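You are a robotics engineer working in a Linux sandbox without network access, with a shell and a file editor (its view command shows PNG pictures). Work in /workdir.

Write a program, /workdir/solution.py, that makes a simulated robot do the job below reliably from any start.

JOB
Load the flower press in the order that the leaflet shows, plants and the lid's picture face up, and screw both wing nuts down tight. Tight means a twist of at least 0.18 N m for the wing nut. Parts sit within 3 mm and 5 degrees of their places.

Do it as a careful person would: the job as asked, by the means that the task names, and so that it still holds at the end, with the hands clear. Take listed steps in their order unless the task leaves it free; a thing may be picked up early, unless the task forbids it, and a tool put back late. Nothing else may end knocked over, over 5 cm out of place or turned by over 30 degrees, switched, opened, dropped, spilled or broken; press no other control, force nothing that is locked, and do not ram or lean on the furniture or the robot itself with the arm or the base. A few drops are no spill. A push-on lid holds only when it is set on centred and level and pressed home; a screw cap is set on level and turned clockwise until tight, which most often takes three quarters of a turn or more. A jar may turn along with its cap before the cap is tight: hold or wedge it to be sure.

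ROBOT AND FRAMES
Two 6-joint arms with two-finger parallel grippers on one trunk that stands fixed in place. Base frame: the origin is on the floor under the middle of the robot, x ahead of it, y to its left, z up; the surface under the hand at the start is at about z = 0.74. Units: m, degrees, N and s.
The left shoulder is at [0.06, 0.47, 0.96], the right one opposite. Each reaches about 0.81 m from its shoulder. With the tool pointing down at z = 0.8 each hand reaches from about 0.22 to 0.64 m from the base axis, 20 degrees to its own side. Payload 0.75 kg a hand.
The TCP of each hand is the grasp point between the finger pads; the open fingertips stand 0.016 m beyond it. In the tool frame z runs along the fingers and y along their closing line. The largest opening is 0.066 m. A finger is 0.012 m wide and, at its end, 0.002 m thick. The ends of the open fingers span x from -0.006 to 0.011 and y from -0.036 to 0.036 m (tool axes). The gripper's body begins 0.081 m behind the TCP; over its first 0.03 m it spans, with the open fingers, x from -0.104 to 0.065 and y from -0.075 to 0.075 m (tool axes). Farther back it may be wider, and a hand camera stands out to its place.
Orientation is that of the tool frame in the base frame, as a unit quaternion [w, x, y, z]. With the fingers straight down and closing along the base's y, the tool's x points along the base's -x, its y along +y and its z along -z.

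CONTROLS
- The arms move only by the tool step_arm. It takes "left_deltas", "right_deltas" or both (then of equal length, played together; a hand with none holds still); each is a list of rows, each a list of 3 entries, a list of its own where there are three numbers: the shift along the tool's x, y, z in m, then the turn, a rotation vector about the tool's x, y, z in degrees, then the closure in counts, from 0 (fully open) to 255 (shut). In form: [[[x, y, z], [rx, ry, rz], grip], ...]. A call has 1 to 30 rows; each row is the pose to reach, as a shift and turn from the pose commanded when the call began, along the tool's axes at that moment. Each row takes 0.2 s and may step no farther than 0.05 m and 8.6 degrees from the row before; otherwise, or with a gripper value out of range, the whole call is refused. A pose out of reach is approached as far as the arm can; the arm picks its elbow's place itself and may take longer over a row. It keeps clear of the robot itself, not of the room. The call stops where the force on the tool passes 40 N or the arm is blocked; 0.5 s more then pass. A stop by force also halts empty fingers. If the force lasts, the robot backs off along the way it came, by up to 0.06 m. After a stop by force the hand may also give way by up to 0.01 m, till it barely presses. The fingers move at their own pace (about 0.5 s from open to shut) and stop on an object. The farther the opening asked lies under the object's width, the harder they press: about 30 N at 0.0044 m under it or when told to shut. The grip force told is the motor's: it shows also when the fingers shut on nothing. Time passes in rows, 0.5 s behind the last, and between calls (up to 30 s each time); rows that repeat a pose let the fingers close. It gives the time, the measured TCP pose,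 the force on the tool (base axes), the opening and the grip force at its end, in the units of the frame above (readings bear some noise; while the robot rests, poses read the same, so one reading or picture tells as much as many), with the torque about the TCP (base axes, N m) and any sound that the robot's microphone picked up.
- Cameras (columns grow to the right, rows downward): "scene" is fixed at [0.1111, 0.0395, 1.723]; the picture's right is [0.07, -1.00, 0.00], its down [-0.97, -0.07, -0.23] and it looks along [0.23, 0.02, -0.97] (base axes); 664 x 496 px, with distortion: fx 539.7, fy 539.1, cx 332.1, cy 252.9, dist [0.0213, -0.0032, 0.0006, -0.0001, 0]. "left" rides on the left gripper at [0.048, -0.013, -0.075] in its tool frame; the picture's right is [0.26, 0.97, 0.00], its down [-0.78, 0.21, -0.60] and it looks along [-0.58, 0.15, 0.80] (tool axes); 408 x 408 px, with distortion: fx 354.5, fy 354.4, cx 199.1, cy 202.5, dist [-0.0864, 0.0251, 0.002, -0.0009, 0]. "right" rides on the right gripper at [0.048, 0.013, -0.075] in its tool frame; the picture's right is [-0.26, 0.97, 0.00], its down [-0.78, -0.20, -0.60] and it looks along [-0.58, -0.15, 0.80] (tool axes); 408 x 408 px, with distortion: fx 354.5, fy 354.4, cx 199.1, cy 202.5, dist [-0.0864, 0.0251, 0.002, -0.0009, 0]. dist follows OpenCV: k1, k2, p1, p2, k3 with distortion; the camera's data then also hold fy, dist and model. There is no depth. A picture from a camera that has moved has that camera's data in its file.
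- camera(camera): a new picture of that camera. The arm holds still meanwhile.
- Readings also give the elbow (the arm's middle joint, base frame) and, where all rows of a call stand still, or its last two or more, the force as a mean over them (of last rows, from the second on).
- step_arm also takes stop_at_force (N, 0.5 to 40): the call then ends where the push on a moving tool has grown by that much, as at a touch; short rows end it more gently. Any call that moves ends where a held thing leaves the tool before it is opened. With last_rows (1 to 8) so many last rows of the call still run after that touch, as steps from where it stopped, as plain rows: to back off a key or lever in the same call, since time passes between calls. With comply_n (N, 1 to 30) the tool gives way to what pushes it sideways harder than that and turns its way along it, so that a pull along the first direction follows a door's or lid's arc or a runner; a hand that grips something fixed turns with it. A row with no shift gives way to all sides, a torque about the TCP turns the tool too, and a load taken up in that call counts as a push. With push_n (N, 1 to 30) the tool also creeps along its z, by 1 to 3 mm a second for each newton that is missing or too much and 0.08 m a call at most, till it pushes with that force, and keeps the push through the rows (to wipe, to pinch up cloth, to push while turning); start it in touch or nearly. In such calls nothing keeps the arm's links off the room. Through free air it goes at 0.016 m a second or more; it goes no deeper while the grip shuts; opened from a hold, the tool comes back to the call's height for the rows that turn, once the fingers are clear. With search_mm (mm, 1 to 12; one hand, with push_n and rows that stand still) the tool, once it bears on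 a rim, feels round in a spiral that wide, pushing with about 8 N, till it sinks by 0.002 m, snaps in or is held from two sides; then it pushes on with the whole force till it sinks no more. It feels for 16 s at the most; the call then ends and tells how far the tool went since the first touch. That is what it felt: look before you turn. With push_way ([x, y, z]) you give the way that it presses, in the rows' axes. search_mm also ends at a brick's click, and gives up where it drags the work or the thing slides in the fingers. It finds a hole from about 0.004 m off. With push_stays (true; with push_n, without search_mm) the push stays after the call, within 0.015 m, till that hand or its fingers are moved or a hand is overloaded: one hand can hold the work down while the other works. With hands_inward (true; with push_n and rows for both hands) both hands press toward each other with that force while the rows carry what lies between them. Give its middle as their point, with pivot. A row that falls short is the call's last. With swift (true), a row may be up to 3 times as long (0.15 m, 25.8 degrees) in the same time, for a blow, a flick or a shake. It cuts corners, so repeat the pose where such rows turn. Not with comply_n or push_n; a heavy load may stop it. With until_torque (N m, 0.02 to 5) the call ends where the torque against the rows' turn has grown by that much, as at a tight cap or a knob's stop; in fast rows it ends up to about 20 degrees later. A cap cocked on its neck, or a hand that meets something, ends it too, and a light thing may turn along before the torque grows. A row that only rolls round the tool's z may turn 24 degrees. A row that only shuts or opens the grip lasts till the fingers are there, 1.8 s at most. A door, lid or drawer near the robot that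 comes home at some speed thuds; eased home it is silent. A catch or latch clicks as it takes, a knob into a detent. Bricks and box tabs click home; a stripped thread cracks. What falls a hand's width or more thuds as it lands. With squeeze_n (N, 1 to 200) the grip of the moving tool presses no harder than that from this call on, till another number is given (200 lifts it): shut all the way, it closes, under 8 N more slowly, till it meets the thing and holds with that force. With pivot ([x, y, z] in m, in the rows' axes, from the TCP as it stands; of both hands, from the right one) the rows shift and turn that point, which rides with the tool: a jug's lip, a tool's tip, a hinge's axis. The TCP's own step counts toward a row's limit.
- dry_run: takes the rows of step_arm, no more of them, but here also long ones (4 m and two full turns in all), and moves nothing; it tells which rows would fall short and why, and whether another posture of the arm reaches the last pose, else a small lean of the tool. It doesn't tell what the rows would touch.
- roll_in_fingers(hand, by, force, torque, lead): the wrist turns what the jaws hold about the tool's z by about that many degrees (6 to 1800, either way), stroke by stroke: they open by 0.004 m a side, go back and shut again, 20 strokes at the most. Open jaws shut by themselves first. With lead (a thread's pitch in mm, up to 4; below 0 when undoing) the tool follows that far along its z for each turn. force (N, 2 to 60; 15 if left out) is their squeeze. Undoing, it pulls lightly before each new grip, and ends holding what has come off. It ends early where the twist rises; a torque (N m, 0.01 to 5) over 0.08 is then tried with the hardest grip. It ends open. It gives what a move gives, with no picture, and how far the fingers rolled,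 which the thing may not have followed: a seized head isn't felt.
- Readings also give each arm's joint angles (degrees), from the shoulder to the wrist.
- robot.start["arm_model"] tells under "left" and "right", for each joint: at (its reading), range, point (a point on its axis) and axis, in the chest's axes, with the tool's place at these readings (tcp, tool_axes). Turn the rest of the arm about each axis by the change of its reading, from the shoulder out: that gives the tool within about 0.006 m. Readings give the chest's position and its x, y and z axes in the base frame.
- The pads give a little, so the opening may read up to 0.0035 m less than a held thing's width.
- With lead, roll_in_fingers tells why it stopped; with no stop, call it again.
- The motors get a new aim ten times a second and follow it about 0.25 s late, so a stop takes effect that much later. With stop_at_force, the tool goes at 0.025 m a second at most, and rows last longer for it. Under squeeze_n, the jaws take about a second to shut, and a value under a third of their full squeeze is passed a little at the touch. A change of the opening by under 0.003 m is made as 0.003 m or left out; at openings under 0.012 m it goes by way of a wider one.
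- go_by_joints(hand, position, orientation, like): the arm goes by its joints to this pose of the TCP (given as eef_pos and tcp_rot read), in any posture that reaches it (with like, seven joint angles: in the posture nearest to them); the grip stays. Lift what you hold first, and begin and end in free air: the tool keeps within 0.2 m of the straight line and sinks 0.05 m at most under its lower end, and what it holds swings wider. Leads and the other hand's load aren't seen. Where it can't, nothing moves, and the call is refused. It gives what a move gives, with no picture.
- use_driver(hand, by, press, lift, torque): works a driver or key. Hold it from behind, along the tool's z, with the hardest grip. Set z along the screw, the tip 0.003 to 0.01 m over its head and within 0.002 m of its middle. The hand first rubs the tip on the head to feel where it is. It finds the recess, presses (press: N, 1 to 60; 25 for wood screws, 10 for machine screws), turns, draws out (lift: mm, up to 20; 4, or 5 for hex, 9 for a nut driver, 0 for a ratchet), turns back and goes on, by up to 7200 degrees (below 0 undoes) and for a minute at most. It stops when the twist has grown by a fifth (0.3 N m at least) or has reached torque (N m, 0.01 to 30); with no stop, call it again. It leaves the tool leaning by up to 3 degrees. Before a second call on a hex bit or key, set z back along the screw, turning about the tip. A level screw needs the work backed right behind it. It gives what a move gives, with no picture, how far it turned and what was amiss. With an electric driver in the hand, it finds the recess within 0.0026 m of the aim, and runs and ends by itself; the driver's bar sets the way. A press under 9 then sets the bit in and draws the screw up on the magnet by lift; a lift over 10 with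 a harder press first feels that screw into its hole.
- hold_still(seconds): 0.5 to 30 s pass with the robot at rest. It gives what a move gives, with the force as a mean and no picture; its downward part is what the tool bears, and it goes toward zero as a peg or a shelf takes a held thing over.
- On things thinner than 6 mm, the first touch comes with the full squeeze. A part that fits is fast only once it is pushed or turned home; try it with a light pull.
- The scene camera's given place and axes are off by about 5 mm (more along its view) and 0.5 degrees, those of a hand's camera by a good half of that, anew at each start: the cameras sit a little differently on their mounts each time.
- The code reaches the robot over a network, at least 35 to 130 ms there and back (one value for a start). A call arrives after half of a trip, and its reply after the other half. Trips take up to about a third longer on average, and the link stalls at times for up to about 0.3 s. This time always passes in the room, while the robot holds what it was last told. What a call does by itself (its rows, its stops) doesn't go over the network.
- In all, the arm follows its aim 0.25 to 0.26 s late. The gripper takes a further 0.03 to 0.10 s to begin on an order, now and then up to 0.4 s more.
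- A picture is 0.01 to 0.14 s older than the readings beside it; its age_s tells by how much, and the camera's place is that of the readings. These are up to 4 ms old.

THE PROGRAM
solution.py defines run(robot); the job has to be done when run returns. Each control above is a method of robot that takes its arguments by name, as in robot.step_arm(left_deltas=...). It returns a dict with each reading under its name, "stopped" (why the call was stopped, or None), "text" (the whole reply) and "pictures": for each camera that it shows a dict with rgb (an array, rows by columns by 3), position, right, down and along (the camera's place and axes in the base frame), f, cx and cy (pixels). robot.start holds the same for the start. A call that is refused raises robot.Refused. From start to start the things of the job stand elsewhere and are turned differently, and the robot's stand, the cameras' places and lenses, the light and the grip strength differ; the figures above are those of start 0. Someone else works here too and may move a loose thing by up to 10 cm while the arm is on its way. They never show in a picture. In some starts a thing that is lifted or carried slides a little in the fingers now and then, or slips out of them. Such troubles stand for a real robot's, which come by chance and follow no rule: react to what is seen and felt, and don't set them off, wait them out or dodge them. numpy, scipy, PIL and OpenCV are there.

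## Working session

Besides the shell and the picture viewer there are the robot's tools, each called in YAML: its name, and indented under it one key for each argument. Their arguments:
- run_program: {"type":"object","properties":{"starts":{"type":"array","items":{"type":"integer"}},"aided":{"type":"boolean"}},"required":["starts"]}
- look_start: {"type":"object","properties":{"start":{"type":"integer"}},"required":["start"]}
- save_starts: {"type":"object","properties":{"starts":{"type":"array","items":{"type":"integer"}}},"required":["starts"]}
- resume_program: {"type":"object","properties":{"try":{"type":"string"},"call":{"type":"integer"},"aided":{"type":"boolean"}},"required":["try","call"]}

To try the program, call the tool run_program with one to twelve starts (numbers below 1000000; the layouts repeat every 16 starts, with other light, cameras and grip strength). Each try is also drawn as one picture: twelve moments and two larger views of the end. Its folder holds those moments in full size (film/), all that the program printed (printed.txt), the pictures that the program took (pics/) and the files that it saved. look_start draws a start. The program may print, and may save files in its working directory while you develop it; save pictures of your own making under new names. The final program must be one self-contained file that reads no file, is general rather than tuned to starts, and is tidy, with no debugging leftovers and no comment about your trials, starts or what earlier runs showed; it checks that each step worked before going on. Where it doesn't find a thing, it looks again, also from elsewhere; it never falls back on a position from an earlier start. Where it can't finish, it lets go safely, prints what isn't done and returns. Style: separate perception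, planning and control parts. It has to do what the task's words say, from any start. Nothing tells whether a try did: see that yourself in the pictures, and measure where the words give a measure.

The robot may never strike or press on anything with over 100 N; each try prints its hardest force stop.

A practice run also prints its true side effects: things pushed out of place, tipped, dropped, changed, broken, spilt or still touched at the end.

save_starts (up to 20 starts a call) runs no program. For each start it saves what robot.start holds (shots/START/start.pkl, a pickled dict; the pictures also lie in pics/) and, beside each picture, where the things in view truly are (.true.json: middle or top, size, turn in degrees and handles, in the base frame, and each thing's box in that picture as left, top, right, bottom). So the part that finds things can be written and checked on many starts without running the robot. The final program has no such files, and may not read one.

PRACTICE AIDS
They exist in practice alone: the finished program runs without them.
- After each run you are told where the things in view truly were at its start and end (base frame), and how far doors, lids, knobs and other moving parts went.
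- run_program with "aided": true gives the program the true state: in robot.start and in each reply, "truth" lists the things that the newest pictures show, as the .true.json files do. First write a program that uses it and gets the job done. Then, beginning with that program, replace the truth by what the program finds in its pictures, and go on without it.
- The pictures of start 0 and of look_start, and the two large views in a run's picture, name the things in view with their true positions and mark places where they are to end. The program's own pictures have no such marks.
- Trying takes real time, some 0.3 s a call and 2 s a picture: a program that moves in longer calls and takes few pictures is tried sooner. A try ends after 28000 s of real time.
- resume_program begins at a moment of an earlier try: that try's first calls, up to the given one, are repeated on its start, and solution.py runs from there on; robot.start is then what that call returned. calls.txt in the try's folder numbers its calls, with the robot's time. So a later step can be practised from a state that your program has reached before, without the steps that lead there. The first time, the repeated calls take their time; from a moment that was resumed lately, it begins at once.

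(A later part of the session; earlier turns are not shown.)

```bash
cd /workdir; wc -l src/*.py; cat src/00_head.py src/10_shapes.py
```

```text
   208 src/00_head.py
   260 src/10_shapes.py
   367 src/20_belief.py
   192 src/30_find.py
   260 src/40_scene.py
   129 src/50_plan.py
    93 src/55_plan_plates.py
   211 src/57_plan_nuts.py
   193 src/70_control.py
   184 src/80_skills.py
   268 src/90_job.py
  2365 total
"""Load the flower press as its leaflet shows and screw both wing nuts tight.

Parts of this file: geometry, the known shapes, perception, planning, control, and the job itself.
Lengths are in metres and angles in radians, unless a name or a comment says otherwise.
"""
import copy
import itertools

import cv2
import numpy as np
from scipy.spatial import ConvexHull
from scipy.spatial.transform import Rotation

MM = 0.001
DEG = np.pi / 180
SIDES = ("left", "right")
OTHER = {"left": "right", "right": "left"}
UP = np.array([0.0, 0.0, 1.0])


class Trouble(Exception):
    """A step did not work out."""


class Stopped(Trouble):
    """A move was ended early by the robot."""


# ======================================================================================================
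# Geometry: a pose is a 4 x 4 matrix; a twist is a shift and a turn about the pose's own origin
# ======================================================================================================

def unit(v):
    return v / (np.linalg.norm(v, axis=-1, keepdims=True) + 1e-12)


def rotation(v):
    """Rotation matrix of a rotation vector."""
    x, y, z = v
    angle = (x * x + y * y + z * z) ** 0.5 + 1e-12
    k = np.array([[0, -z, y], [z, 0, -x], [-y, x, 0]]) / angle
    return np.eye(3) + np.sin(angle) * k + (1 - np.cos(angle)) * k @ k


def rotation_vector(matrix):
    return Rotation.from_matrix(matrix).as_rotvec()


def frame(axes=None, origin=(0, 0, 0)):
    pose = np.eye(4)
    if axes is not None:
        pose[:3, :3] = axes
    pose[:3, 3] = origin
    return pose


def shift(x=0.0, y=0.0, z=0.0):
    return frame(origin=(x, y, z))


def turn(x=0.0, y=0.0, z=0.0):
    return frame(rotation((x, y, z)))


def inverse(pose):
    return frame(pose[:3, :3].T, -pose[:3, :3].T @ pose[:3, 3])


def apply(pose, points):
    return np.asarray(points) @ pose[:3, :3].T + pose[:3, 3]


def nudged(pose, twist):
    return frame(rotation(twist[3:]) @ pose[:3, :3], pose[:3, 3] + twist[:3])


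def twist_to(goal, pose):
    return np.r_[goal[:3, 3] - pose[:3, 3], rotation_vector(goal[:3, :3] @ pose[:3, :3].T)]


def twists_from(pose, poses):
    return np.c_[poses[:, :3, 3] - pose[:3, 3], Rotation.from_matrix(poses[:, :3, :3] @ pose[:3, :3].T).as_rotvec()]


def raised(pose, height):
    return shift(z=height) @ pose


def heading(pose):
    return np.arctan2(pose[1, 0], pose[0, 0])


def slant(pose):
    return np.arccos(np.clip(pose[2, 2], -1, 1))


def wrapped(angle, period=2 * np.pi):
    return (angle + period / 2) % period - period / 2


def angle_about(axis, start, end):
    """The turn about a unit axis that brings one direction nearest to another."""
    return np.arctan2(axis @ np.cross(start, end), start @ end - (axis @ start) * (axis @ end))


def squared_up(matrix):
    u, _, vt = np.linalg.svd(matrix)
    return u @ vt


def spread(lengths, angles):
    """Standard deviations of a twist, from millimetres and degrees."""
    return np.r_[np.broadcast_to(lengths, 3) * MM, np.broadcast_to(angles, 3) * DEG]


DOWN = turn(y=np.pi)


class Kinematics:
    """One arm as its motors read it: waist, shoulder, elbow, forearm roll, wrist pitch, wrist roll."""

    JOINTS = [0, 1, 3, 4, 5, 6]

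    def __init__(self, model, chest):
        self.zero = np.radians(model["at"])[self.JOINTS]
        self.limits = np.radians(model["range"])[self.JOINTS].T + [[3 * DEG], [-3 * DEG]]
        self.axes = unit(np.array(model["axis"])[self.JOINTS])
        self.points = np.array(model["point"])[self.JOINTS] + chest
        self.tool = frame(squared_up(np.transpose(model["tool_axes"])), np.add(model["tcp"], chest))
        self.shoulder, elbow, wrist = self.points[[1, 2, 4]]
        self.upper, self.fore = np.linalg.norm(elbow - self.shoulder), np.linalg.norm(wrist - elbow)
        self.wrist_in_tool = apply(inverse(self.tool), wrist)
        self.big_zero = self.zero[:3] - self._big_joints(wrist)

    def chain(self, q):
        """The tool's pose, and a point on each joint's axis with that axis."""
        axes, origin = np.eye(3), np.zeros(3)
        points, directions = [], []
        for axis, point, angle in zip(self.axes, self.points, q - self.zero):
            points.append(axes @ point + origin)
            directions.append(axes @ axis)
            axes = axes @ rotation(axis * angle)
            origin = points[-1] - axes @ point
        return frame(axes, origin) @ self.tool, np.array(points), np.array(directions)

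    def forward(self, q):
        return self.chain(q)[0]

    def jacobian(self, q):
        tool, points, axes = self.chain(q)
        return np.c_[np.cross(axes, tool[:3, 3] - points), axes].T

    def refined(self, q, tool):
        """Joint angles that agree both with rounded angles and with a rounded tool pose."""
        weight = 1 / spread(0.05, 0.05)
        jacobian = self.jacobian(q) * weight[:, None]
        miss = twist_to(tool, self.forward(q)) * weight
        return q + np.linalg.solve(jacobian.T @ jacobian + np.eye(6) / (0.05 * DEG) ** 2, jacobian.T @ miss)

    def read(self, reply, side):
        w, x, y, z = reply[side + "_tcp_rot"]
        tool = frame(Rotation.from_quat([x, y, z, w]).as_matrix(), reply[side + "_eef_pos"])
        return self.refined(np.radians(reply[side + "_joint angles"])[self.JOINTS], tool)

    def load(self, q):
        """Rough torque of the arm's own weight on each joint, in N m."""
        tool, points, axes = self.chain(q)
        centres = np.array([(points[1] + points[2]) / 2, points[3], apply(tool, (-0.01, 0, -0.11))])
        weights = np.array([[0, 0, 0], [8, 7, 8], [0, 7, 8], [0, 0, 8], [0, 0, 8], [0, 0, 8]])
        levers = weights @ centres - weights.sum(1)[:, None] * points
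        return axes[:, 1] * levers[:, 0] - axes[:, 0] * levers[:, 1]

    def stretch(self, tool):
        return np.linalg.norm(apply(tool, self.wrist_in_tool) - self.shoulder) / (self.upper + self.fore)

    def _big_joints(self, wrist):
        x, y, z = wrist - self.shoulder
        cosine = (x * x + y * y + z * z - self.upper ** 2 - self.fore ** 2) / (2 * self.upper * self.fore)
        bend = np.arccos(np.clip(cosine, -1, 1))
        lean = np.arctan2(np.hypot(x, y), z) - np.arctan2(self.fore * np.sin(bend),
                                                          self.upper + self.fore * np.cos(bend))
        return np.array([self.axes[0, 2] * np.arctan2(y, x), lean, bend])

    def posture(self, tool):
        """Joint angles for a tool pose, elbow up and wrist bent down; limits are not looked at."""
        q = self.zero.copy()
        q[:3] = self.big_zero + self._big_joints(apply(tool, self.wrist_in_tool))
        rest = tool[:3, :3] @ self.tool[:3, :3].T
        for axis, angle in zip(self.axes[:3], q - self.zero):
            rest = rotation(-axis * angle) @ rest
        roll, pitch, spin = self.axes[3:]
        bend = angle_about(pitch, roll, spin)
        by_pitch = np.sign(bend) * np.arccos(np.clip(roll @ rest @ spin, -1, 1)) - bend
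        by_roll = angle_about(roll, rotation(pitch * by_pitch) @ spin, rest @ spin)
        rest = rotation(-pitch * by_pitch) @ rotation(-roll * by_roll) @ rest
        q[3:] = wrapped(q[3:] + [by_roll, by_pitch, angle_about(spin, pitch, rest @ pitch)])
        return q

    def strain(self, q):
        """How awkward a posture is: a nearly straight arm is unsteady, and a wrist near its limits is short of room."""
        return (35 * DEG / (q[2] - self.big_zero[2])) ** 2 + (20 * DEG / q[4]) ** 2 + (q[5] / (150 * DEG)) ** 4

    def comfortable(self, q, margin=0.0):
        """Whether a posture keeps clear of the joints' limits, of full stretch and of a straight wrist."""
        room = margin * DEG * np.array([2, 2, 5, 5, 5, 8])
        inside = np.all(q > self.limits[0] + room) and np.all(q < self.limits[1] - room)
        bent = q[2] - self.big_zero[2] > 16 * DEG + room[2] and q[4] > 12 * DEG + room[4]
        return bool(inside and bent and abs(q[3]) < 125 * DEG - room[3])


# ======================================================================================================
# Shapes of the things and of the robot
# ======================================================================================================

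WORK_MIDDLE = np.array([0.45, 0.1])
TABLE_Z = 0.740
BOARD_Z = 0.746
REST_Z = 0.755
BASE_Z = 0.758
BOLT_Z = 0.792
HOLES = np.array([[-0.076, 0, 0], [0.076, 0, 0]])
HOLE_RADIUS = 0.0035
PLATE_LENGTH, PLATE_WIDTH = 0.180, 0.056
OPEN_GAP = 0.0661
FINGERTIP = np.array([0.0038, 0, 0.016])


class Solid:
    """A convex body, given by its corners."""

    def __init__(self, corners):
        self.corners = np.array(corners, float)
        faces = np.unique(ConvexHull(self.corners).equations.round(5), axis=0)
        self.normals, self.offsets = faces[:, :3], faces[:, 3]
        start, end = np.transpose(list(itertools.combinations(self.corners, 2)), (1, 0, 2))
        long = np.linalg.norm(end - start, axis=1) > 0.04
        self.skin = np.vstack([self.corners] + [(start + share * (end - start))[long] for share in (0.25, 0.5, 0.75)])

    def distance(self, points):
        return (points @ self.normals.T + self.offsets).max(-1)

    def hides(self, eye, points, margin):
        rate = (points - eye) @ self.normals.T
        meets = (margin - self.normals @ eye - self.offsets) / np.where(rate == 0, 1e-12, rate)
        enters, leaves = np.where(rate < 0, meets, 0).max(1), np.where(rate >= 0, meets, 1).min(1)
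        return (enters > 0) & (enters < leaves)


def box(x, y, z):
    return Solid(list(itertools.product(x, y, z)))


def ring(radius, count, z=0.0):
    angles = np.arange(count) * 2 * np.pi / count
    return np.c_[radius * np.cos(angles), radius * np.sin(angles), np.full(count, z)]


def between(start, end, fractions):
    return np.asarray(start) + np.outer(fractions, np.subtract(end, start))


class Slab:
    """A flat oblong. Its origin is the middle of its top face, with x along its length."""

    def __init__(self, length, width, thickness, holes=False, corner=0.003, side_share=0.0):
        self.length, self.width, self.thickness, self.side_share = length, width, thickness, side_share
        self.solids = [box((-length / 2, length / 2), (-width / 2, width / 2), (-thickness, 0))]
        points, normals = [], []
        for normal, out, run in zip(ring(1, 4), [length / 2, width / 2] * 2, [width / 2, length / 2] * 2):
            steps = np.linspace(corner - run, run - corner, int(2 * run / max(0.004, corner / 2)))
            points.append(out * normal + np.outer(steps, np.cross(UP, normal)))
            normals.append(np.tile(normal, (len(steps), 1)))
        for hole in HOLES if holes else ():
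            points.append(hole + ring(HOLE_RADIUS, 12))
            normals.append(-ring(1, 12))
        self.edge = np.concatenate([np.full(len(p), i) for i, p in enumerate(points)])
        self.points, self.normals = np.vstack(points), np.vstack(normals)
        self.border = (self.points - min(0.004, width / 8) * self.normals)[self.edge < 4]
        self.rim = np.vstack([self.points[self.edge < 4][::2], self.solids[0].corners])

    def outline(self, eye, reach):
        """Points, tangents and edge numbers of the top face, with the face on the tangents' left.

        A thin side face moves the edge that is seen down by side_share of it; with None, such edges are left
        out. So are holes, while the search for edges reaches farther (reach, as an angle) than their radius.
        """
        points = self.points.copy()
        facing = ((eye - points) * self.normals).sum(1) > 0
        keep = (self.edge < 4) | (reach * np.linalg.norm(eye - points, axis=1) < 0.8 * HOLE_RADIUS)
        if self.side_share is None:
            keep &= ~facing
        else:
            points[facing, 2] -= self.side_share * self.thickness
        return points[keep], np.cross(UP, self.normals[keep]), self.edge[keep]

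    @staticmethod
    def contrast(profiles, inside):
        """Edge strength: how fast the colour leaves that of the face, the first departure counting most."""
        away = np.linalg.norm(profiles - inside, axis=2)
        change = np.linalg.norm(profiles[:, 2:] - profiles[:, :-2], axis=2)
        before = np.pad(away, ((0, 0), (3, 0)), "edge")[:, :change.shape[1]]
        return change, (away[:, 2:] > away[:, :-2]) / (1 + (before / (20 + 0.2 * np.linalg.norm(inside))) ** 2)


class Block(Slab):
    """A wooden slab that is told from the dark board by its whole silhouette, whatever lies on it."""

    def __init__(self, length, width, thickness):
        super().__init__(length, width, thickness, side_share=1.0)

    @staticmethod
    def contrast(profiles, inside):
        """Edge strength: the last fall of the colour's warmth."""
        level = profiles[..., 0] - profiles[..., 2]
        beyond = np.pad(level, ((0, 0), (0, 4)), "edge")[:, 6:] - level.min(1, keepdims=True)
        return level[:, :-2] - level[:, 2:], 1 / (1 + (beyond / 12) ** 2)


class Fingers:
    """The edges of the open fingers that a hand's own camera sees, in the tool frame."""

    # x, distance outside the pad and z of: the tip's two ends, the far edge's end, the outer edge's ends (mm)
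    NEARER = [(9.5, 0, 19.0), (-3.6, 0, 19.7), (-7.2, 0, -25), (15.7, 10.8, -15), (7.86, 2, 16)]
    FARTHER = [(9.5, 0, 15.4), (-1.39, 0, 15.42), (-9.8, 0, -25), (15.7, 10.14, -15), (8.11, 2, 16)]

    def __init__(self, side, gap):
        points, tangents = [], []
        for sign in (-1, 1):
            corners = np.array(self.NEARER if (sign < 0) == (side == "left") else self.FARTHER) * MM
            a, b, c, d, e = (corners + [0, gap / 2, 0]) * [1, sign, 1]
            for start, end, fractions in ((a, b, np.linspace(0.25, 0.75, 8)), (b, c, np.linspace(0.06, 0.9, 16)),
                                          (d, e, np.linspace(0.2, 0.85, 14))):
                points.append(between(start, end, fractions))
                tangents.append(np.tile(sign * unit(end - start), (len(fractions), 1)))
        self.edge = np.concatenate([np.full(len(p), i) for i, p in enumerate(points)])
        self.points, self.tangents = np.vstack(points), np.vstack(tangents)
        self.border, self.solids = self.points, []

    def outline(self, eye, reach):
        return self.points, self.tangents, self.edge

    @staticmethod
    def contrast(profiles, inside):
        """Edge strength: the first rise from black."""
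        level = profiles.max(2)
        return level[:, 2:] - level[:, :-2], 15 / (15 + np.maximum.accumulate(level, 1)[:, :-2])


def redness(colours):
    """From 0 to 1: how surely colours belong to a wing nut."""
    red, green, blue = np.moveaxis(colours, -1, 0)
    return np.clip(((red - np.maximum(green, blue) - 0.6 * np.abs(green - blue)) / (red + green + 25) - 0.1) / 0.3, 0, 1)


class WingNut:
    """A wing nut. Its origin is the middle of its underside, with z along the bore and x along the wings."""

    HUB = (8.0, 7.2, 12.1)  # radius at the foot and at the top, and height (mm)
    WING = [(6.5, 2), (12.8, 2.8), (18.9, 10.3), (20, 14), (18.8, 19.2), (15.5, 21), (10.8, 20.3), (5.9, 12)]
    WING_THICKNESS = 3.5
    TIPS = np.array([[-0.020, 0, 0.014], [0.020, 0, 0.014]])

    def __init__(self):
        foot, top, height = np.array(self.HUB) * MM
        wing = np.array([(x, y * self.WING_THICKNESS / 2, z) for x, z in self.WING for y in (-1, 1)]) * MM
        self.solids = [Solid(np.r_[ring(foot, 20), ring(top, 20, height)]), Solid(wing), Solid(wing * [-1, 1, 1])]
        self.corners = np.vstack([solid.corners for solid in self.solids])
        self.border = np.array([solid.corners.mean(0) for solid in self.solids])
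        self.rim, self.middle = self.corners, np.array([0, 0, 0.010])

    def outline(self, eye, reach):
        """Points, tangents and part numbers of the silhouette."""
        sight = unit(self.middle - eye)
        across = unit(np.cross(sight, np.eye(3)[np.abs(sight).argmin()]))
        points, tangents, edge = [], [], []
        for number, solid in enumerate(self.solids):
            rays = solid.corners - eye
            flat = rays @ np.c_[across, np.cross(across, sight)] / (rays @ sight)[:, None]
            loop = solid.corners[ConvexHull(flat).vertices]
            runs = np.roll(loop, -1, 0) - loop
            ends = np.cumsum(np.linalg.norm(runs, axis=1))
            marks = np.arange(0.5 * MM, ends[-1], 1.2 * MM)
            run = np.searchsorted(ends, marks)
            rim = loop[run] + runs[run] + unit(runs[run]) * (marks - ends[run])[:, None]
            free = ~hidden([(other, np.eye(4)) for other in self.solids if other is not solid], eye,
                           2 * rim - eye, 0.6 * MM)
            points.append(rim[free])
            tangents.append(unit(runs[run])[free])
            edge.append(np.full(free.sum(), number))
        return np.vstack(points), np.vstack(tangents), np.concatenate(edge)

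    @staticmethod
    def contrast(profiles, inside):
        """Edge strength: the fall of redness."""
        level = redness(profiles)
        return 60 * (level[:, :-2] - level[:, 2:]), 1.0


NUT = WingNut()
BOARD = Slab(0.4692, 0.3594, BOARD_Z - TABLE_Z, corner=0.02, side_share=None)
BASE = Block(0.200, 0.064, BASE_Z - BOARD_Z)
REST = Slab(0.120, 0.028, REST_Z - BOARD_Z)
PLATES = {"card": Slab(PLATE_LENGTH, PLATE_WIDTH, 0.004, holes=True),
          "pansy": Slab(PLATE_LENGTH, PLATE_WIDTH, 0.002, holes=True, side_share=0.35),
          "fern": Slab(PLATE_LENGTH, PLATE_WIDTH, 0.002, holes=True, side_share=0.35),
          "lid": Slab(PLATE_LENGTH, PLATE_WIDTH, 0.012, holes=True)}
LEAFLET_ORDER = ("card", "pansy", "card", "fern", "card", "lid")

# The kit, in the frame of the base's top face: x along the base, y toward the leaflet
BOARD_PLACE = shift(0, -0.050, BOARD_Z - BASE_Z)
REST_PLACES = [shift(x, y, REST_Z - BASE_Z) for x in (-0.115, 0.115) for y in (-0.175, -0.087, 0.085)]
BOLTS = [Solid(hole + np.r_[ring(0.0025, 6), ring(0.0025, 6, BOLT_Z - BASE_Z)]) for hole in HOLES]
LEAFLET = Solid([(x, y, z + TABLE_Z - BASE_Z) for x in (-0.21, 0.21)
                 for y, z in ((0.1385, 0), (0.332, 0.265), (0.40, 0))])

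# The gripper, in the tool frame; the y of a finger counts from its pad
FINGER = Solid([(x, y, z) for xs, back, z in (((-0.002, 0.0095), 0.002, 0.016), ((-0.019, 0.027), 0.027, -0.081))
                for x in xs for y in (0, back)])
PALM = [box((-0.030, 0.030), (-0.075, 0.075), (-0.111, -0.081)), box((-0.104, 0), (-0.025, 0.025), (-0.13, -0.081)),
        box((0.03, 0.07), (-0.035, 0.035), (-0.115, -0.068)), box((-0.05, 0.05), (-0.04, 0.04), (-0.23, -0.11))]
LINK = box((-0.055, 0.055), (-0.05, 0.05), (-0.03, 0.33))
CAMERA_MOUNTS = {"left": frame(rotation((-0.54367, -0.4187, 1.26389)), (0.0483, -0.0126, -0.0748)),
                 "right": frame(rotation((-0.44817, -0.58213, 1.75979)), (0.0481, 0.0127, -0.0749))}


def gripper_parts(tool, gap):
    """The solids of a gripper, each with its pose."""
    finger = shift(y=gap / 2)
    return [(FINGER, tool @ finger), (FINGER, tool @ np.diag([1, -1, 1, 1]) @ finger)] + [(s, tool) for s in PALM]


def link_parts(kinematics, q):
    """The solids of the upper arm and the forearm, each with its pose."""
    _, points, axes = kinematics.chain(q)
    parts = []
    for start, end in (points[[1, 2]], points[[2, 4]]):
        along = unit(end - start)
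        parts.append((LINK, frame(np.c_[np.cross(axes[1], along), axes[1], along], start)))
    return parts


def hidden(parts, eye, points, margin=MM):
    """Which points the parts hide from an eye."""
    behind = np.zeros(len(points), bool)
    for solid, pose in parts:
        back = inverse(pose)
        behind |= solid.hides(apply(back, eye), apply(back, points), margin)
    return behind


def floor(slabs, points, margin=0.0):
    """The height of what lies under each point, of slabs with their poses that are taken as larger by a margin."""
    heights = np.full(len(points), TABLE_Z)
    for shape, pose in slabs:
        local = apply(inverse(pose), points)
        over = np.all(np.abs(local[:, :2]) < np.array([shape.length, shape.width]) / 2 + margin, 1)
        heights = np.where(over, np.maximum(heights, points[:, 2] - local[:, 2] / pose[2, 2]), heights)
    return heights


def skin(parts):
    """Points spread over the parts."""
    return np.vstack([apply(pose, solid.skin) for solid, pose in parts])


def clearance(parts, points):
    """How near the points come to the parts; less than zero inside them."""
    return min((solid.distance(apply(inverse(pose), points)).min() for solid, pose in parts), default=1.0)
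```

```bash
cd /workdir; cat src/50_plan.py src/70_control.py
```

```text
# ======================================================================================================
# Planning I: room to move, ways through it and places to look from
# ======================================================================================================

class Room:
    """What one arm has to keep clear of, as things stand. The other arm may be given a planned posture."""

    def __init__(self, scene, side, ignore=(), other_q=None, other_arm=True):
        self.scene, self.side, self.hand, self.ignore = scene, side, scene.hands[side], ignore
        self.load = [(solid, thing.local()) for thing in scene.held(side) for solid in thing.shape.solids]
        other = scene.hands[OTHER[side]]
        self.other = other.parts(other_q) if other_arm else []
        self.other += [(solid, other.pose(other_q) @ thing.local())
                       for thing in scene.held(OTHER[side]) for solid in thing.shape.solids if other_arm]
        self.other_skin = skin(self.other) if other_arm else np.array([[0, 0, 9.0]])
        things = [thing for thing in scene.fixtures + scene.pieces if not thing.carried() and thing not in ignore]
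        self.points = [np.array([[0, 0, 9.0]])]
        self.points += [apply(thing.pose(), thing.shape.rim) for thing in things if thing.kind != "board"]
        self.solids = [part for thing in things for part in thing.parts()]
        self.slabs = scene.slabs(ignore)
        self.leaflet = [(LEAFLET, scene.kit())] if scene.board else []
        if scene.base in things:
            self.points.append(skin([(bolt, scene.base.pose()) for bolt in BOLTS]))
        self.points = np.vstack(self.points)

    def near_work(self, parts):
        """The gap between some parts and the table with what lies on it."""
        corners = np.vstack([apply(pose, solid.corners) for solid, pose in parts])
        return min(corners[:, 2].min() - TABLE_Z, clearance(self.solids, corners), clearance(parts, self.points))

    def fits(self, q, gap, fingers=MM):
        """Whether the hand can work at a posture: the fingers close to things, all else well clear."""
        parts = self.hand.parts(q, gap)
        return self.near_work(parts[:2]) > fingers and self.near_work(parts[2:]) > 0.006 and self.near_rest(parts) > 0

    def near_rest(self, parts):
        """The room that is left beyond a safe distance from the leaflet and the other arm."""
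        points = skin(parts)
        gap = min(clearance(parts, self.other_skin), clearance(self.other, points)) - 0.02
        return min(gap, clearance(self.leaflet, points) - 0.005)

    def gap(self, q):
        tool = self.hand.pose(q)
        parts = self.hand.parts(q) + [(solid, tool @ pose) for solid, pose in self.load]
        return min(self.near_work(parts), self.near_rest(parts))

    def straight(self, start, end):
        """The least gap on the way between two postures, along which all joints turn evenly."""
        count = int(np.abs(end - start).max() / (4 * DEG)) + 3
        return min(self.gap(q) for q in between(start, end, np.linspace(0, 1, count)[1:]))

    def route(self, goal, margin=0.02):
        """Postures to pass on the way to a goal, the goal included."""
        start, kinematics = self.hand.q, self.hand.kinematics
        margin = min(margin, self.gap(start) - MM, self.gap(goal) - MM)
        if self.straight(start, goal) > margin:
            return [goal]
        for attempt in range(60):
            stops = []
            for q in (start, goal):
                tool = self.hand.pose(q)
                inward = unit((kinematics.shoulder - tool[:3, 3]) * [1, 1, 0])
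                size = 0.05 + 0.004 * attempt
                away = size * (UP * self.scene.rng.uniform(0.4, 1) + inward * self.scene.rng.uniform(0.1, 1))
                stops.append(self.hand.posture(frame(origin=away + self.scene.rng.normal(0, size / 5, 3)) @ tool))
            if all(q is not None for q in stops):
                way = [start] + stops + [goal]
                if all(self.straight(a, b) > margin for a, b in zip(way, way[1:])):
                    return way[1:]
        raise Trouble("no free way for the %s arm" % self.side)


def camera_poses(target, distances, elevations):
    """Poses of an upright or rolled camera that looks at a target."""
    for distance, elevation, azimuth, roll in itertools.product(distances, elevations, range(-160, 161, 20),
                                                                (0, -45, 45)):
        yield (frame(origin=target) @ turn(z=azimuth * DEG) @ turn(y=(90 + elevation) * DEG)
               @ turn(z=(roll - 90) * DEG) @ shift(z=-distance))


def viewpoint(room, points, distances, elevations, liking=None):
    """A posture from which the hand's camera sees as many of the points as it can."""
    hand, mount = room.hand, room.scene.cameras[room.side].local()
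    options = []
    for camera in camera_poses(points.mean(0), distances, elevations):
        tool = camera @ inverse(mount)
        q = hand.posture(tool, margin=1.0)
        if q is not None:
            local = apply(inverse(camera), points)
            seen = np.all(np.abs(local[:, :2]) < 0.54 * local[:, 2:], 1)
            seen &= ~hidden(room.other + gripper_parts(tool, hand.gap)[:2], camera[:3, 3], points, 3 * MM)
            cost = np.linalg.norm(camera[:3, 3] - points.mean(0)) + 0.03 * np.linalg.norm(q - hand.q)
            options.append((seen.mean() - cost + (liking(camera) if liking else 0), q))
    for _, q in sorted(options, key=lambda option: -option[0]):
        if room.gap(q) > 0.018:
            return q
    return None


def survey_views(scene, side, scatter):
    """What a hand looks at in a survey, from what distances and elevations: its own half, the other, the middle."""
    own = -1 if side == "left" else 1
    views = [((0.13 * own, -0.05), (0.17, 0.17), (0.40, 0.45), (55, 65, 75)),
             ((-0.10 * own, -0.06), (0.15, 0.16), (0.40, 0.46, 0.52), (45, 55, 65)),
             ((0, -0.01), (0.11, 0.10), (0.28, 0.33), (50, 62))]
    for middle, size, distances, elevations in views:
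        points = grid((-1, 1), (-1, 1), 0.5).reshape(-1, 3) * [*size, 0] + [*middle + scene.rng.normal(0, scatter, 2), 0]
        yield apply(scene.kit(), points), distances, elevations


def watching_view(thing, pose):
    """What the other hand looks at while a thing is put on the bolts, and from what distances and elevations."""
    if thing.kind == "nut":
        return pose[:3, 3] + np.r_[ring(0.02, 8, 0.03), ring(0.02, 8)], (0.2, 0.25, 0.3, 0.36, 0.42), (25, 35, 45)
    base = shift(*pose[:2, 3], BASE_Z) @ turn(z=heading(pose))
    return np.r_[apply(pose, thing.shape.points), apply(base, BASE.points)], (0.24, 0.29, 0.34, 0.4), (35, 45, 58)


def parking_posture(scene, side):
    """A posture away from the work, in which the arm hides least of it from the scene camera."""
    hand, sign = scene.hands[side], 1 if side == "left" else -1
    middle = scene.board.pose()[:2, 3] if scene.board else WORK_MIDDLE
    work = grid((-0.2, 0.2), (-0.3, 0.3), 0.05, BOARD_Z).reshape(-1, 3) + [*middle, 0]
    tools = [shift(0.22, 0.47 * sign, 0.98) @ DOWN, shift(0.05, 0.22 * sign, 1.0) @ turn(z=-sign * np.pi / 2) @ DOWN]
    postures = [hand.kinematics.posture(tool) for tool in tools]
    hides = [hidden(hand.parts(q), scene.cameras["scene"].anchor[:3, 3], work).mean() for q in postures]
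    return postures[int(hides[1] < hides[0] - 0.04)]


# ======================================================================================================
# Control: moving soft arms, and taking pictures
# ======================================================================================================

class Arm:
    """Drives one arm so that its readings come to wanted values, in spite of sag and friction."""

    FRICTION = np.array([0.25, 0.7, 0.45, 0.15, 0.2, 0.25]) * DEG
    SAG = np.array([0, -0.146, -0.18, 0, 0, 0]) * DEG  # for each N m of load
    ROWS = 24

    def __init__(self, rig, side):
        self.rig, self.side, self.hand = rig, side, rig.scene.hands[side]
        self.kinematics = self.hand.kinematics
        self.closure, self.bias = 0, np.zeros(6)
        self.command = self.kinematics.forward(self.hand.q)

    def _lead(self, q, way):
        return self.SAG * self.kinematics.load(q) + self.FRICTION * way + self.bias

    def send(self, poses, **options):
        """One call through these commanded poses."""
        steps = [inverse(self.command) @ pose for pose in poses]
        rows = [[step[:3, 3].round(6).tolist(), np.degrees(rotation_vector(step[:3, :3])).round(4).tolist(),
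                 self.closure] for step in steps]
        reply = self.rig.call("step_arm", **{self.side + "_deltas": rows}, **options)
        self.command = poses[-1]
        if reply["stopped"]:
            self.command, self.bias = self.kinematics.forward(self.hand.q), np.zeros(6)
            raise Stopped("the %s arm was %s" % (self.side, reply["stopped"]))

    def play(self, poses, **options):
        """Go through commanded poses, with steps put in where they lie far apart, and come to rest."""
        rows, before = [], self.command
        for pose in poses:
            step = twist_to(pose, before)
            count = int(max(np.linalg.norm(step[:3]) / 0.045, np.linalg.norm(step[3:]) / (8 * DEG))) + 1
            rows += [nudged(before, step * i / count) for i in range(1, count + 1)]
            before = pose
        rows.append(before)
        for first in range(0, len(rows), self.ROWS):
            self.send(rows[first:first + self.ROWS], **options)

    def follow(self, path, learn=True, **options):
        """Go through postures, and learn from where the arm comes to rest.

        A joint that has to turn is led by its friction; one that has not is left slack, so that it sticks.
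        """
        poses, before, way = [], self.hand.q, np.zeros(6)
        for q in path:
            way = np.clip(way + (q - before) / (0.02 * DEG), -1, 1)
            poses.append(self.kinematics.forward(q + self._lead(q, way)))
            before = q
        self.play(poses, **options)
        if learn:
            short = np.clip(before - self.hand.q, -3 * DEG, 3 * DEG)
            self.bias += np.where(np.abs(short) > self.FRICTION, 0.8, 0.45) * short

    def sweep(self, stops):
        """Go to postures in turn, with all joints turning evenly."""
        path, start = [], self.hand.q
        for end in stops:
            length = np.linalg.norm(self.kinematics.forward(end)[:3, 3] - self.kinematics.forward(start)[:3, 3])
            path += list(between(start, end, eased(2 + max(length / 0.025, np.linalg.norm(end - start) / (5 * DEG)))))
            start = end
        self.follow(path)

    def travel(self, goal):
        """Go to a posture by a free way."""
        self.sweep(Room(self.rig.scene, self.side).route(goal))

    def postures(self, tools):
        path = [self.hand.posture(tool, margin=-1.0) for tool in tools]
        if any(q is None for q in path):
            raise Trouble("the %s arm cannot reach" % self.side)
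        return path

    def go_to(self, tool):
        """Take the tool to a true pose by a free way."""
        self.travel(self.postures([tool])[0])

    def move(self, tool, pace=0.008):
        """Take the tool straight to a true pose, by about pace metres a row."""
        start = self.hand.pose()
        step = twist_to(tool, start)
        count = 1 + max(np.linalg.norm(step[:3]) / pace, np.linalg.norm(step[3:]) / (4 * DEG))
        self.follow(self.postures([nudged(start, step * share) for share in eased(count)]))

    def settle(self, tool, within=1.2 * MM):
        """Go slowly to a true pose nearby, and again while friction leaves the tool short of it."""
        for _ in range(4):
            self.move(tool, 0.003)
            error = twist_to(tool, self.hand.pose())
            if np.linalg.norm(error[:3]) < within and np.linalg.norm(error[3:]) < 2 * DEG:
                return

    def rise(self, height=0.05):
        """Take the tool up, and toward the shoulder as far as its reach asks for that."""
        tool = self.hand.pose()
        inward = unit((self.kinematics.shoulder - tool[:3, 3]) * [1, 1, 0])
        goals = [frame(origin=height * (UP + share * inward)) @ tool for share in (0, 0.1, 0.3, 0.6)]
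        self.move(next((goal for goal in goals if self.hand.posture(goal, margin=-0.5) is not None), goals[-1]))

    def swing(self, angle, end, rate, push=0.0, **options):
        """Turn the tool clockwise about the upright through the fingertips, while they go to an end point.

        With a push, the tool is told to stand that much lower than it can.
        """
        start, end = raised(self.hand.pose(), -push), end - push * UP
        pivot, count = apply(start, FINGERTIP), int(abs(angle) / rate) + 1
        self.follow(self.postures([frame(origin=pivot + (end - pivot) * share) @ turn(z=-angle * share)
                                   @ frame(origin=-pivot) @ start for share in np.arange(1, count + 1) / count]),
                    learn=False, **options)

    def roll(self, angle):
        """Turn the command clockwise about the upright through the fingertips, and come to rest."""
        pivot = apply(self.command, FINGERTIP)
        axis = self.as_commanded(np.r_[0, 0, 0, -UP])[3:]
        self.send([frame(origin=pivot) @ turn(*axis * angle) @ frame(origin=-pivot) @ self.command] * 3)

    def twist(self):
        """The torque with which the work resists a clockwise turn, the wrist's friction included."""
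        return self.rig.reply[self.side + "_ft_torque"][2]

    def as_commanded(self, twist):
        """The change of the command that truly moves the tool by this twist."""
        q = self.hand.q
        true = self.kinematics.jacobian(self.hand.true_joints(q))
        return self.kinematics.jacobian(q) @ np.linalg.solve(true, twist)

    def slide(self, offset, pace=0.004, **options):
        """Shift the command without turning it, which disturbs the arm least."""
        step = np.r_[self.as_commanded(np.r_[offset, 0, 0, 0])[:3], 0, 0, 0]
        self.play([nudged(self.command, step * share) for share in eased(1 + np.linalg.norm(offset) / pace)], **options)

    def home_in(self, tool, points, within=0.35 * MM):
        """Come down on a true pose until some points of the tool frame stand right over their places.

        Friction leaves the joints the same way behind after the same approach, so each approach corrects the last.
        """
        outward = unit((tool[:3, 3] - self.kinematics.shoulder) * [1, 1, 0])
        aside = 0.005 * outward + 0.009 * np.cross(UP, outward)
        approach = [aside + 0.016 * UP] * 2 + [0.4 * aside + 0.016 * UP] + [h * UP for h in (0.016, 0.012, 0.007, 0.003, 0.001, 0)]
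        for attempt in range(10):
            error = twist_to(tool, self.hand.pose())
            misses = apply(tool, points) - apply(self.hand.pose(), points)
            if attempt and np.linalg.norm(misses[:, :2], axis=1).max() < within * (1 + 0.1 * attempt) \
                    and np.abs(misses[:, 2]).max() < 0.0015 * (1 + 0.1 * attempt):
                return
            turning = np.abs(misses - misses.mean(0)).max(0) > np.array([0.5, 0.5, 2.5]) * within
            if not turning.any() and np.linalg.norm(error[3:]) < DEG:
                error = np.r_[misses.mean(0), 0, 0, 0]
            change = self.as_commanded(error * (1.0 if np.abs(misses).max() > 1.5 * MM else 0.65))
            goal = nudged(self.command, change * (1 if error[3:].any() else [1, 1, 1, 0, 0, 0]))
            if error[3:].any():
                self.play([raised(self.command, 0.012), raised(goal, 0.016)])
            self.play([frame(origin=offset) @ goal for offset in [0.012 * UP] + approach])

    def set_gap(self, gap, squeeze=200):
        """Open or shut the fingers; with a gap of 0 they hold what they meet with this force."""
        self.closure = int(np.clip(round((OPEN_GAP - gap) / (0.2615 * MM)), 0, 255))
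        self.send([self.command] * 3, squeeze_n=squeeze)


def eased(count):
    """Shares of a way, for about that many rows that start and end gently."""
    shares = np.arange(1, int(count) + 1) / int(count)
    return shares * shares * (3 - 2 * shares)


class Rig:
    """The robot: passes calls on and keeps the scene's hands in step with the readings."""

    def __init__(self, robot):
        self.robot, self.scene, self.reply = robot, Scene(robot.start), robot.start
        self.arms = {side: Arm(self, side) for side in SIDES}

    def call(self, name, **arguments):
        try:
            self.reply = getattr(self.robot, name)(**arguments)
        except self.robot.Refused as refusal:
            raise Trouble("%s was refused: %s" % (name, refusal))
        for side, hand in self.scene.hands.items():
            hand.moved_to(hand.kinematics.read(self.reply, side), self.reply[side + "_finger_gap"])
        return self.reply

    def view(self, name):
        return View(self.robot.camera(camera=name)["pictures"][name], self.scene.cameras[name])

    def look(self, name, **options):
        return self.scene.register(self.view(name), **options)
```

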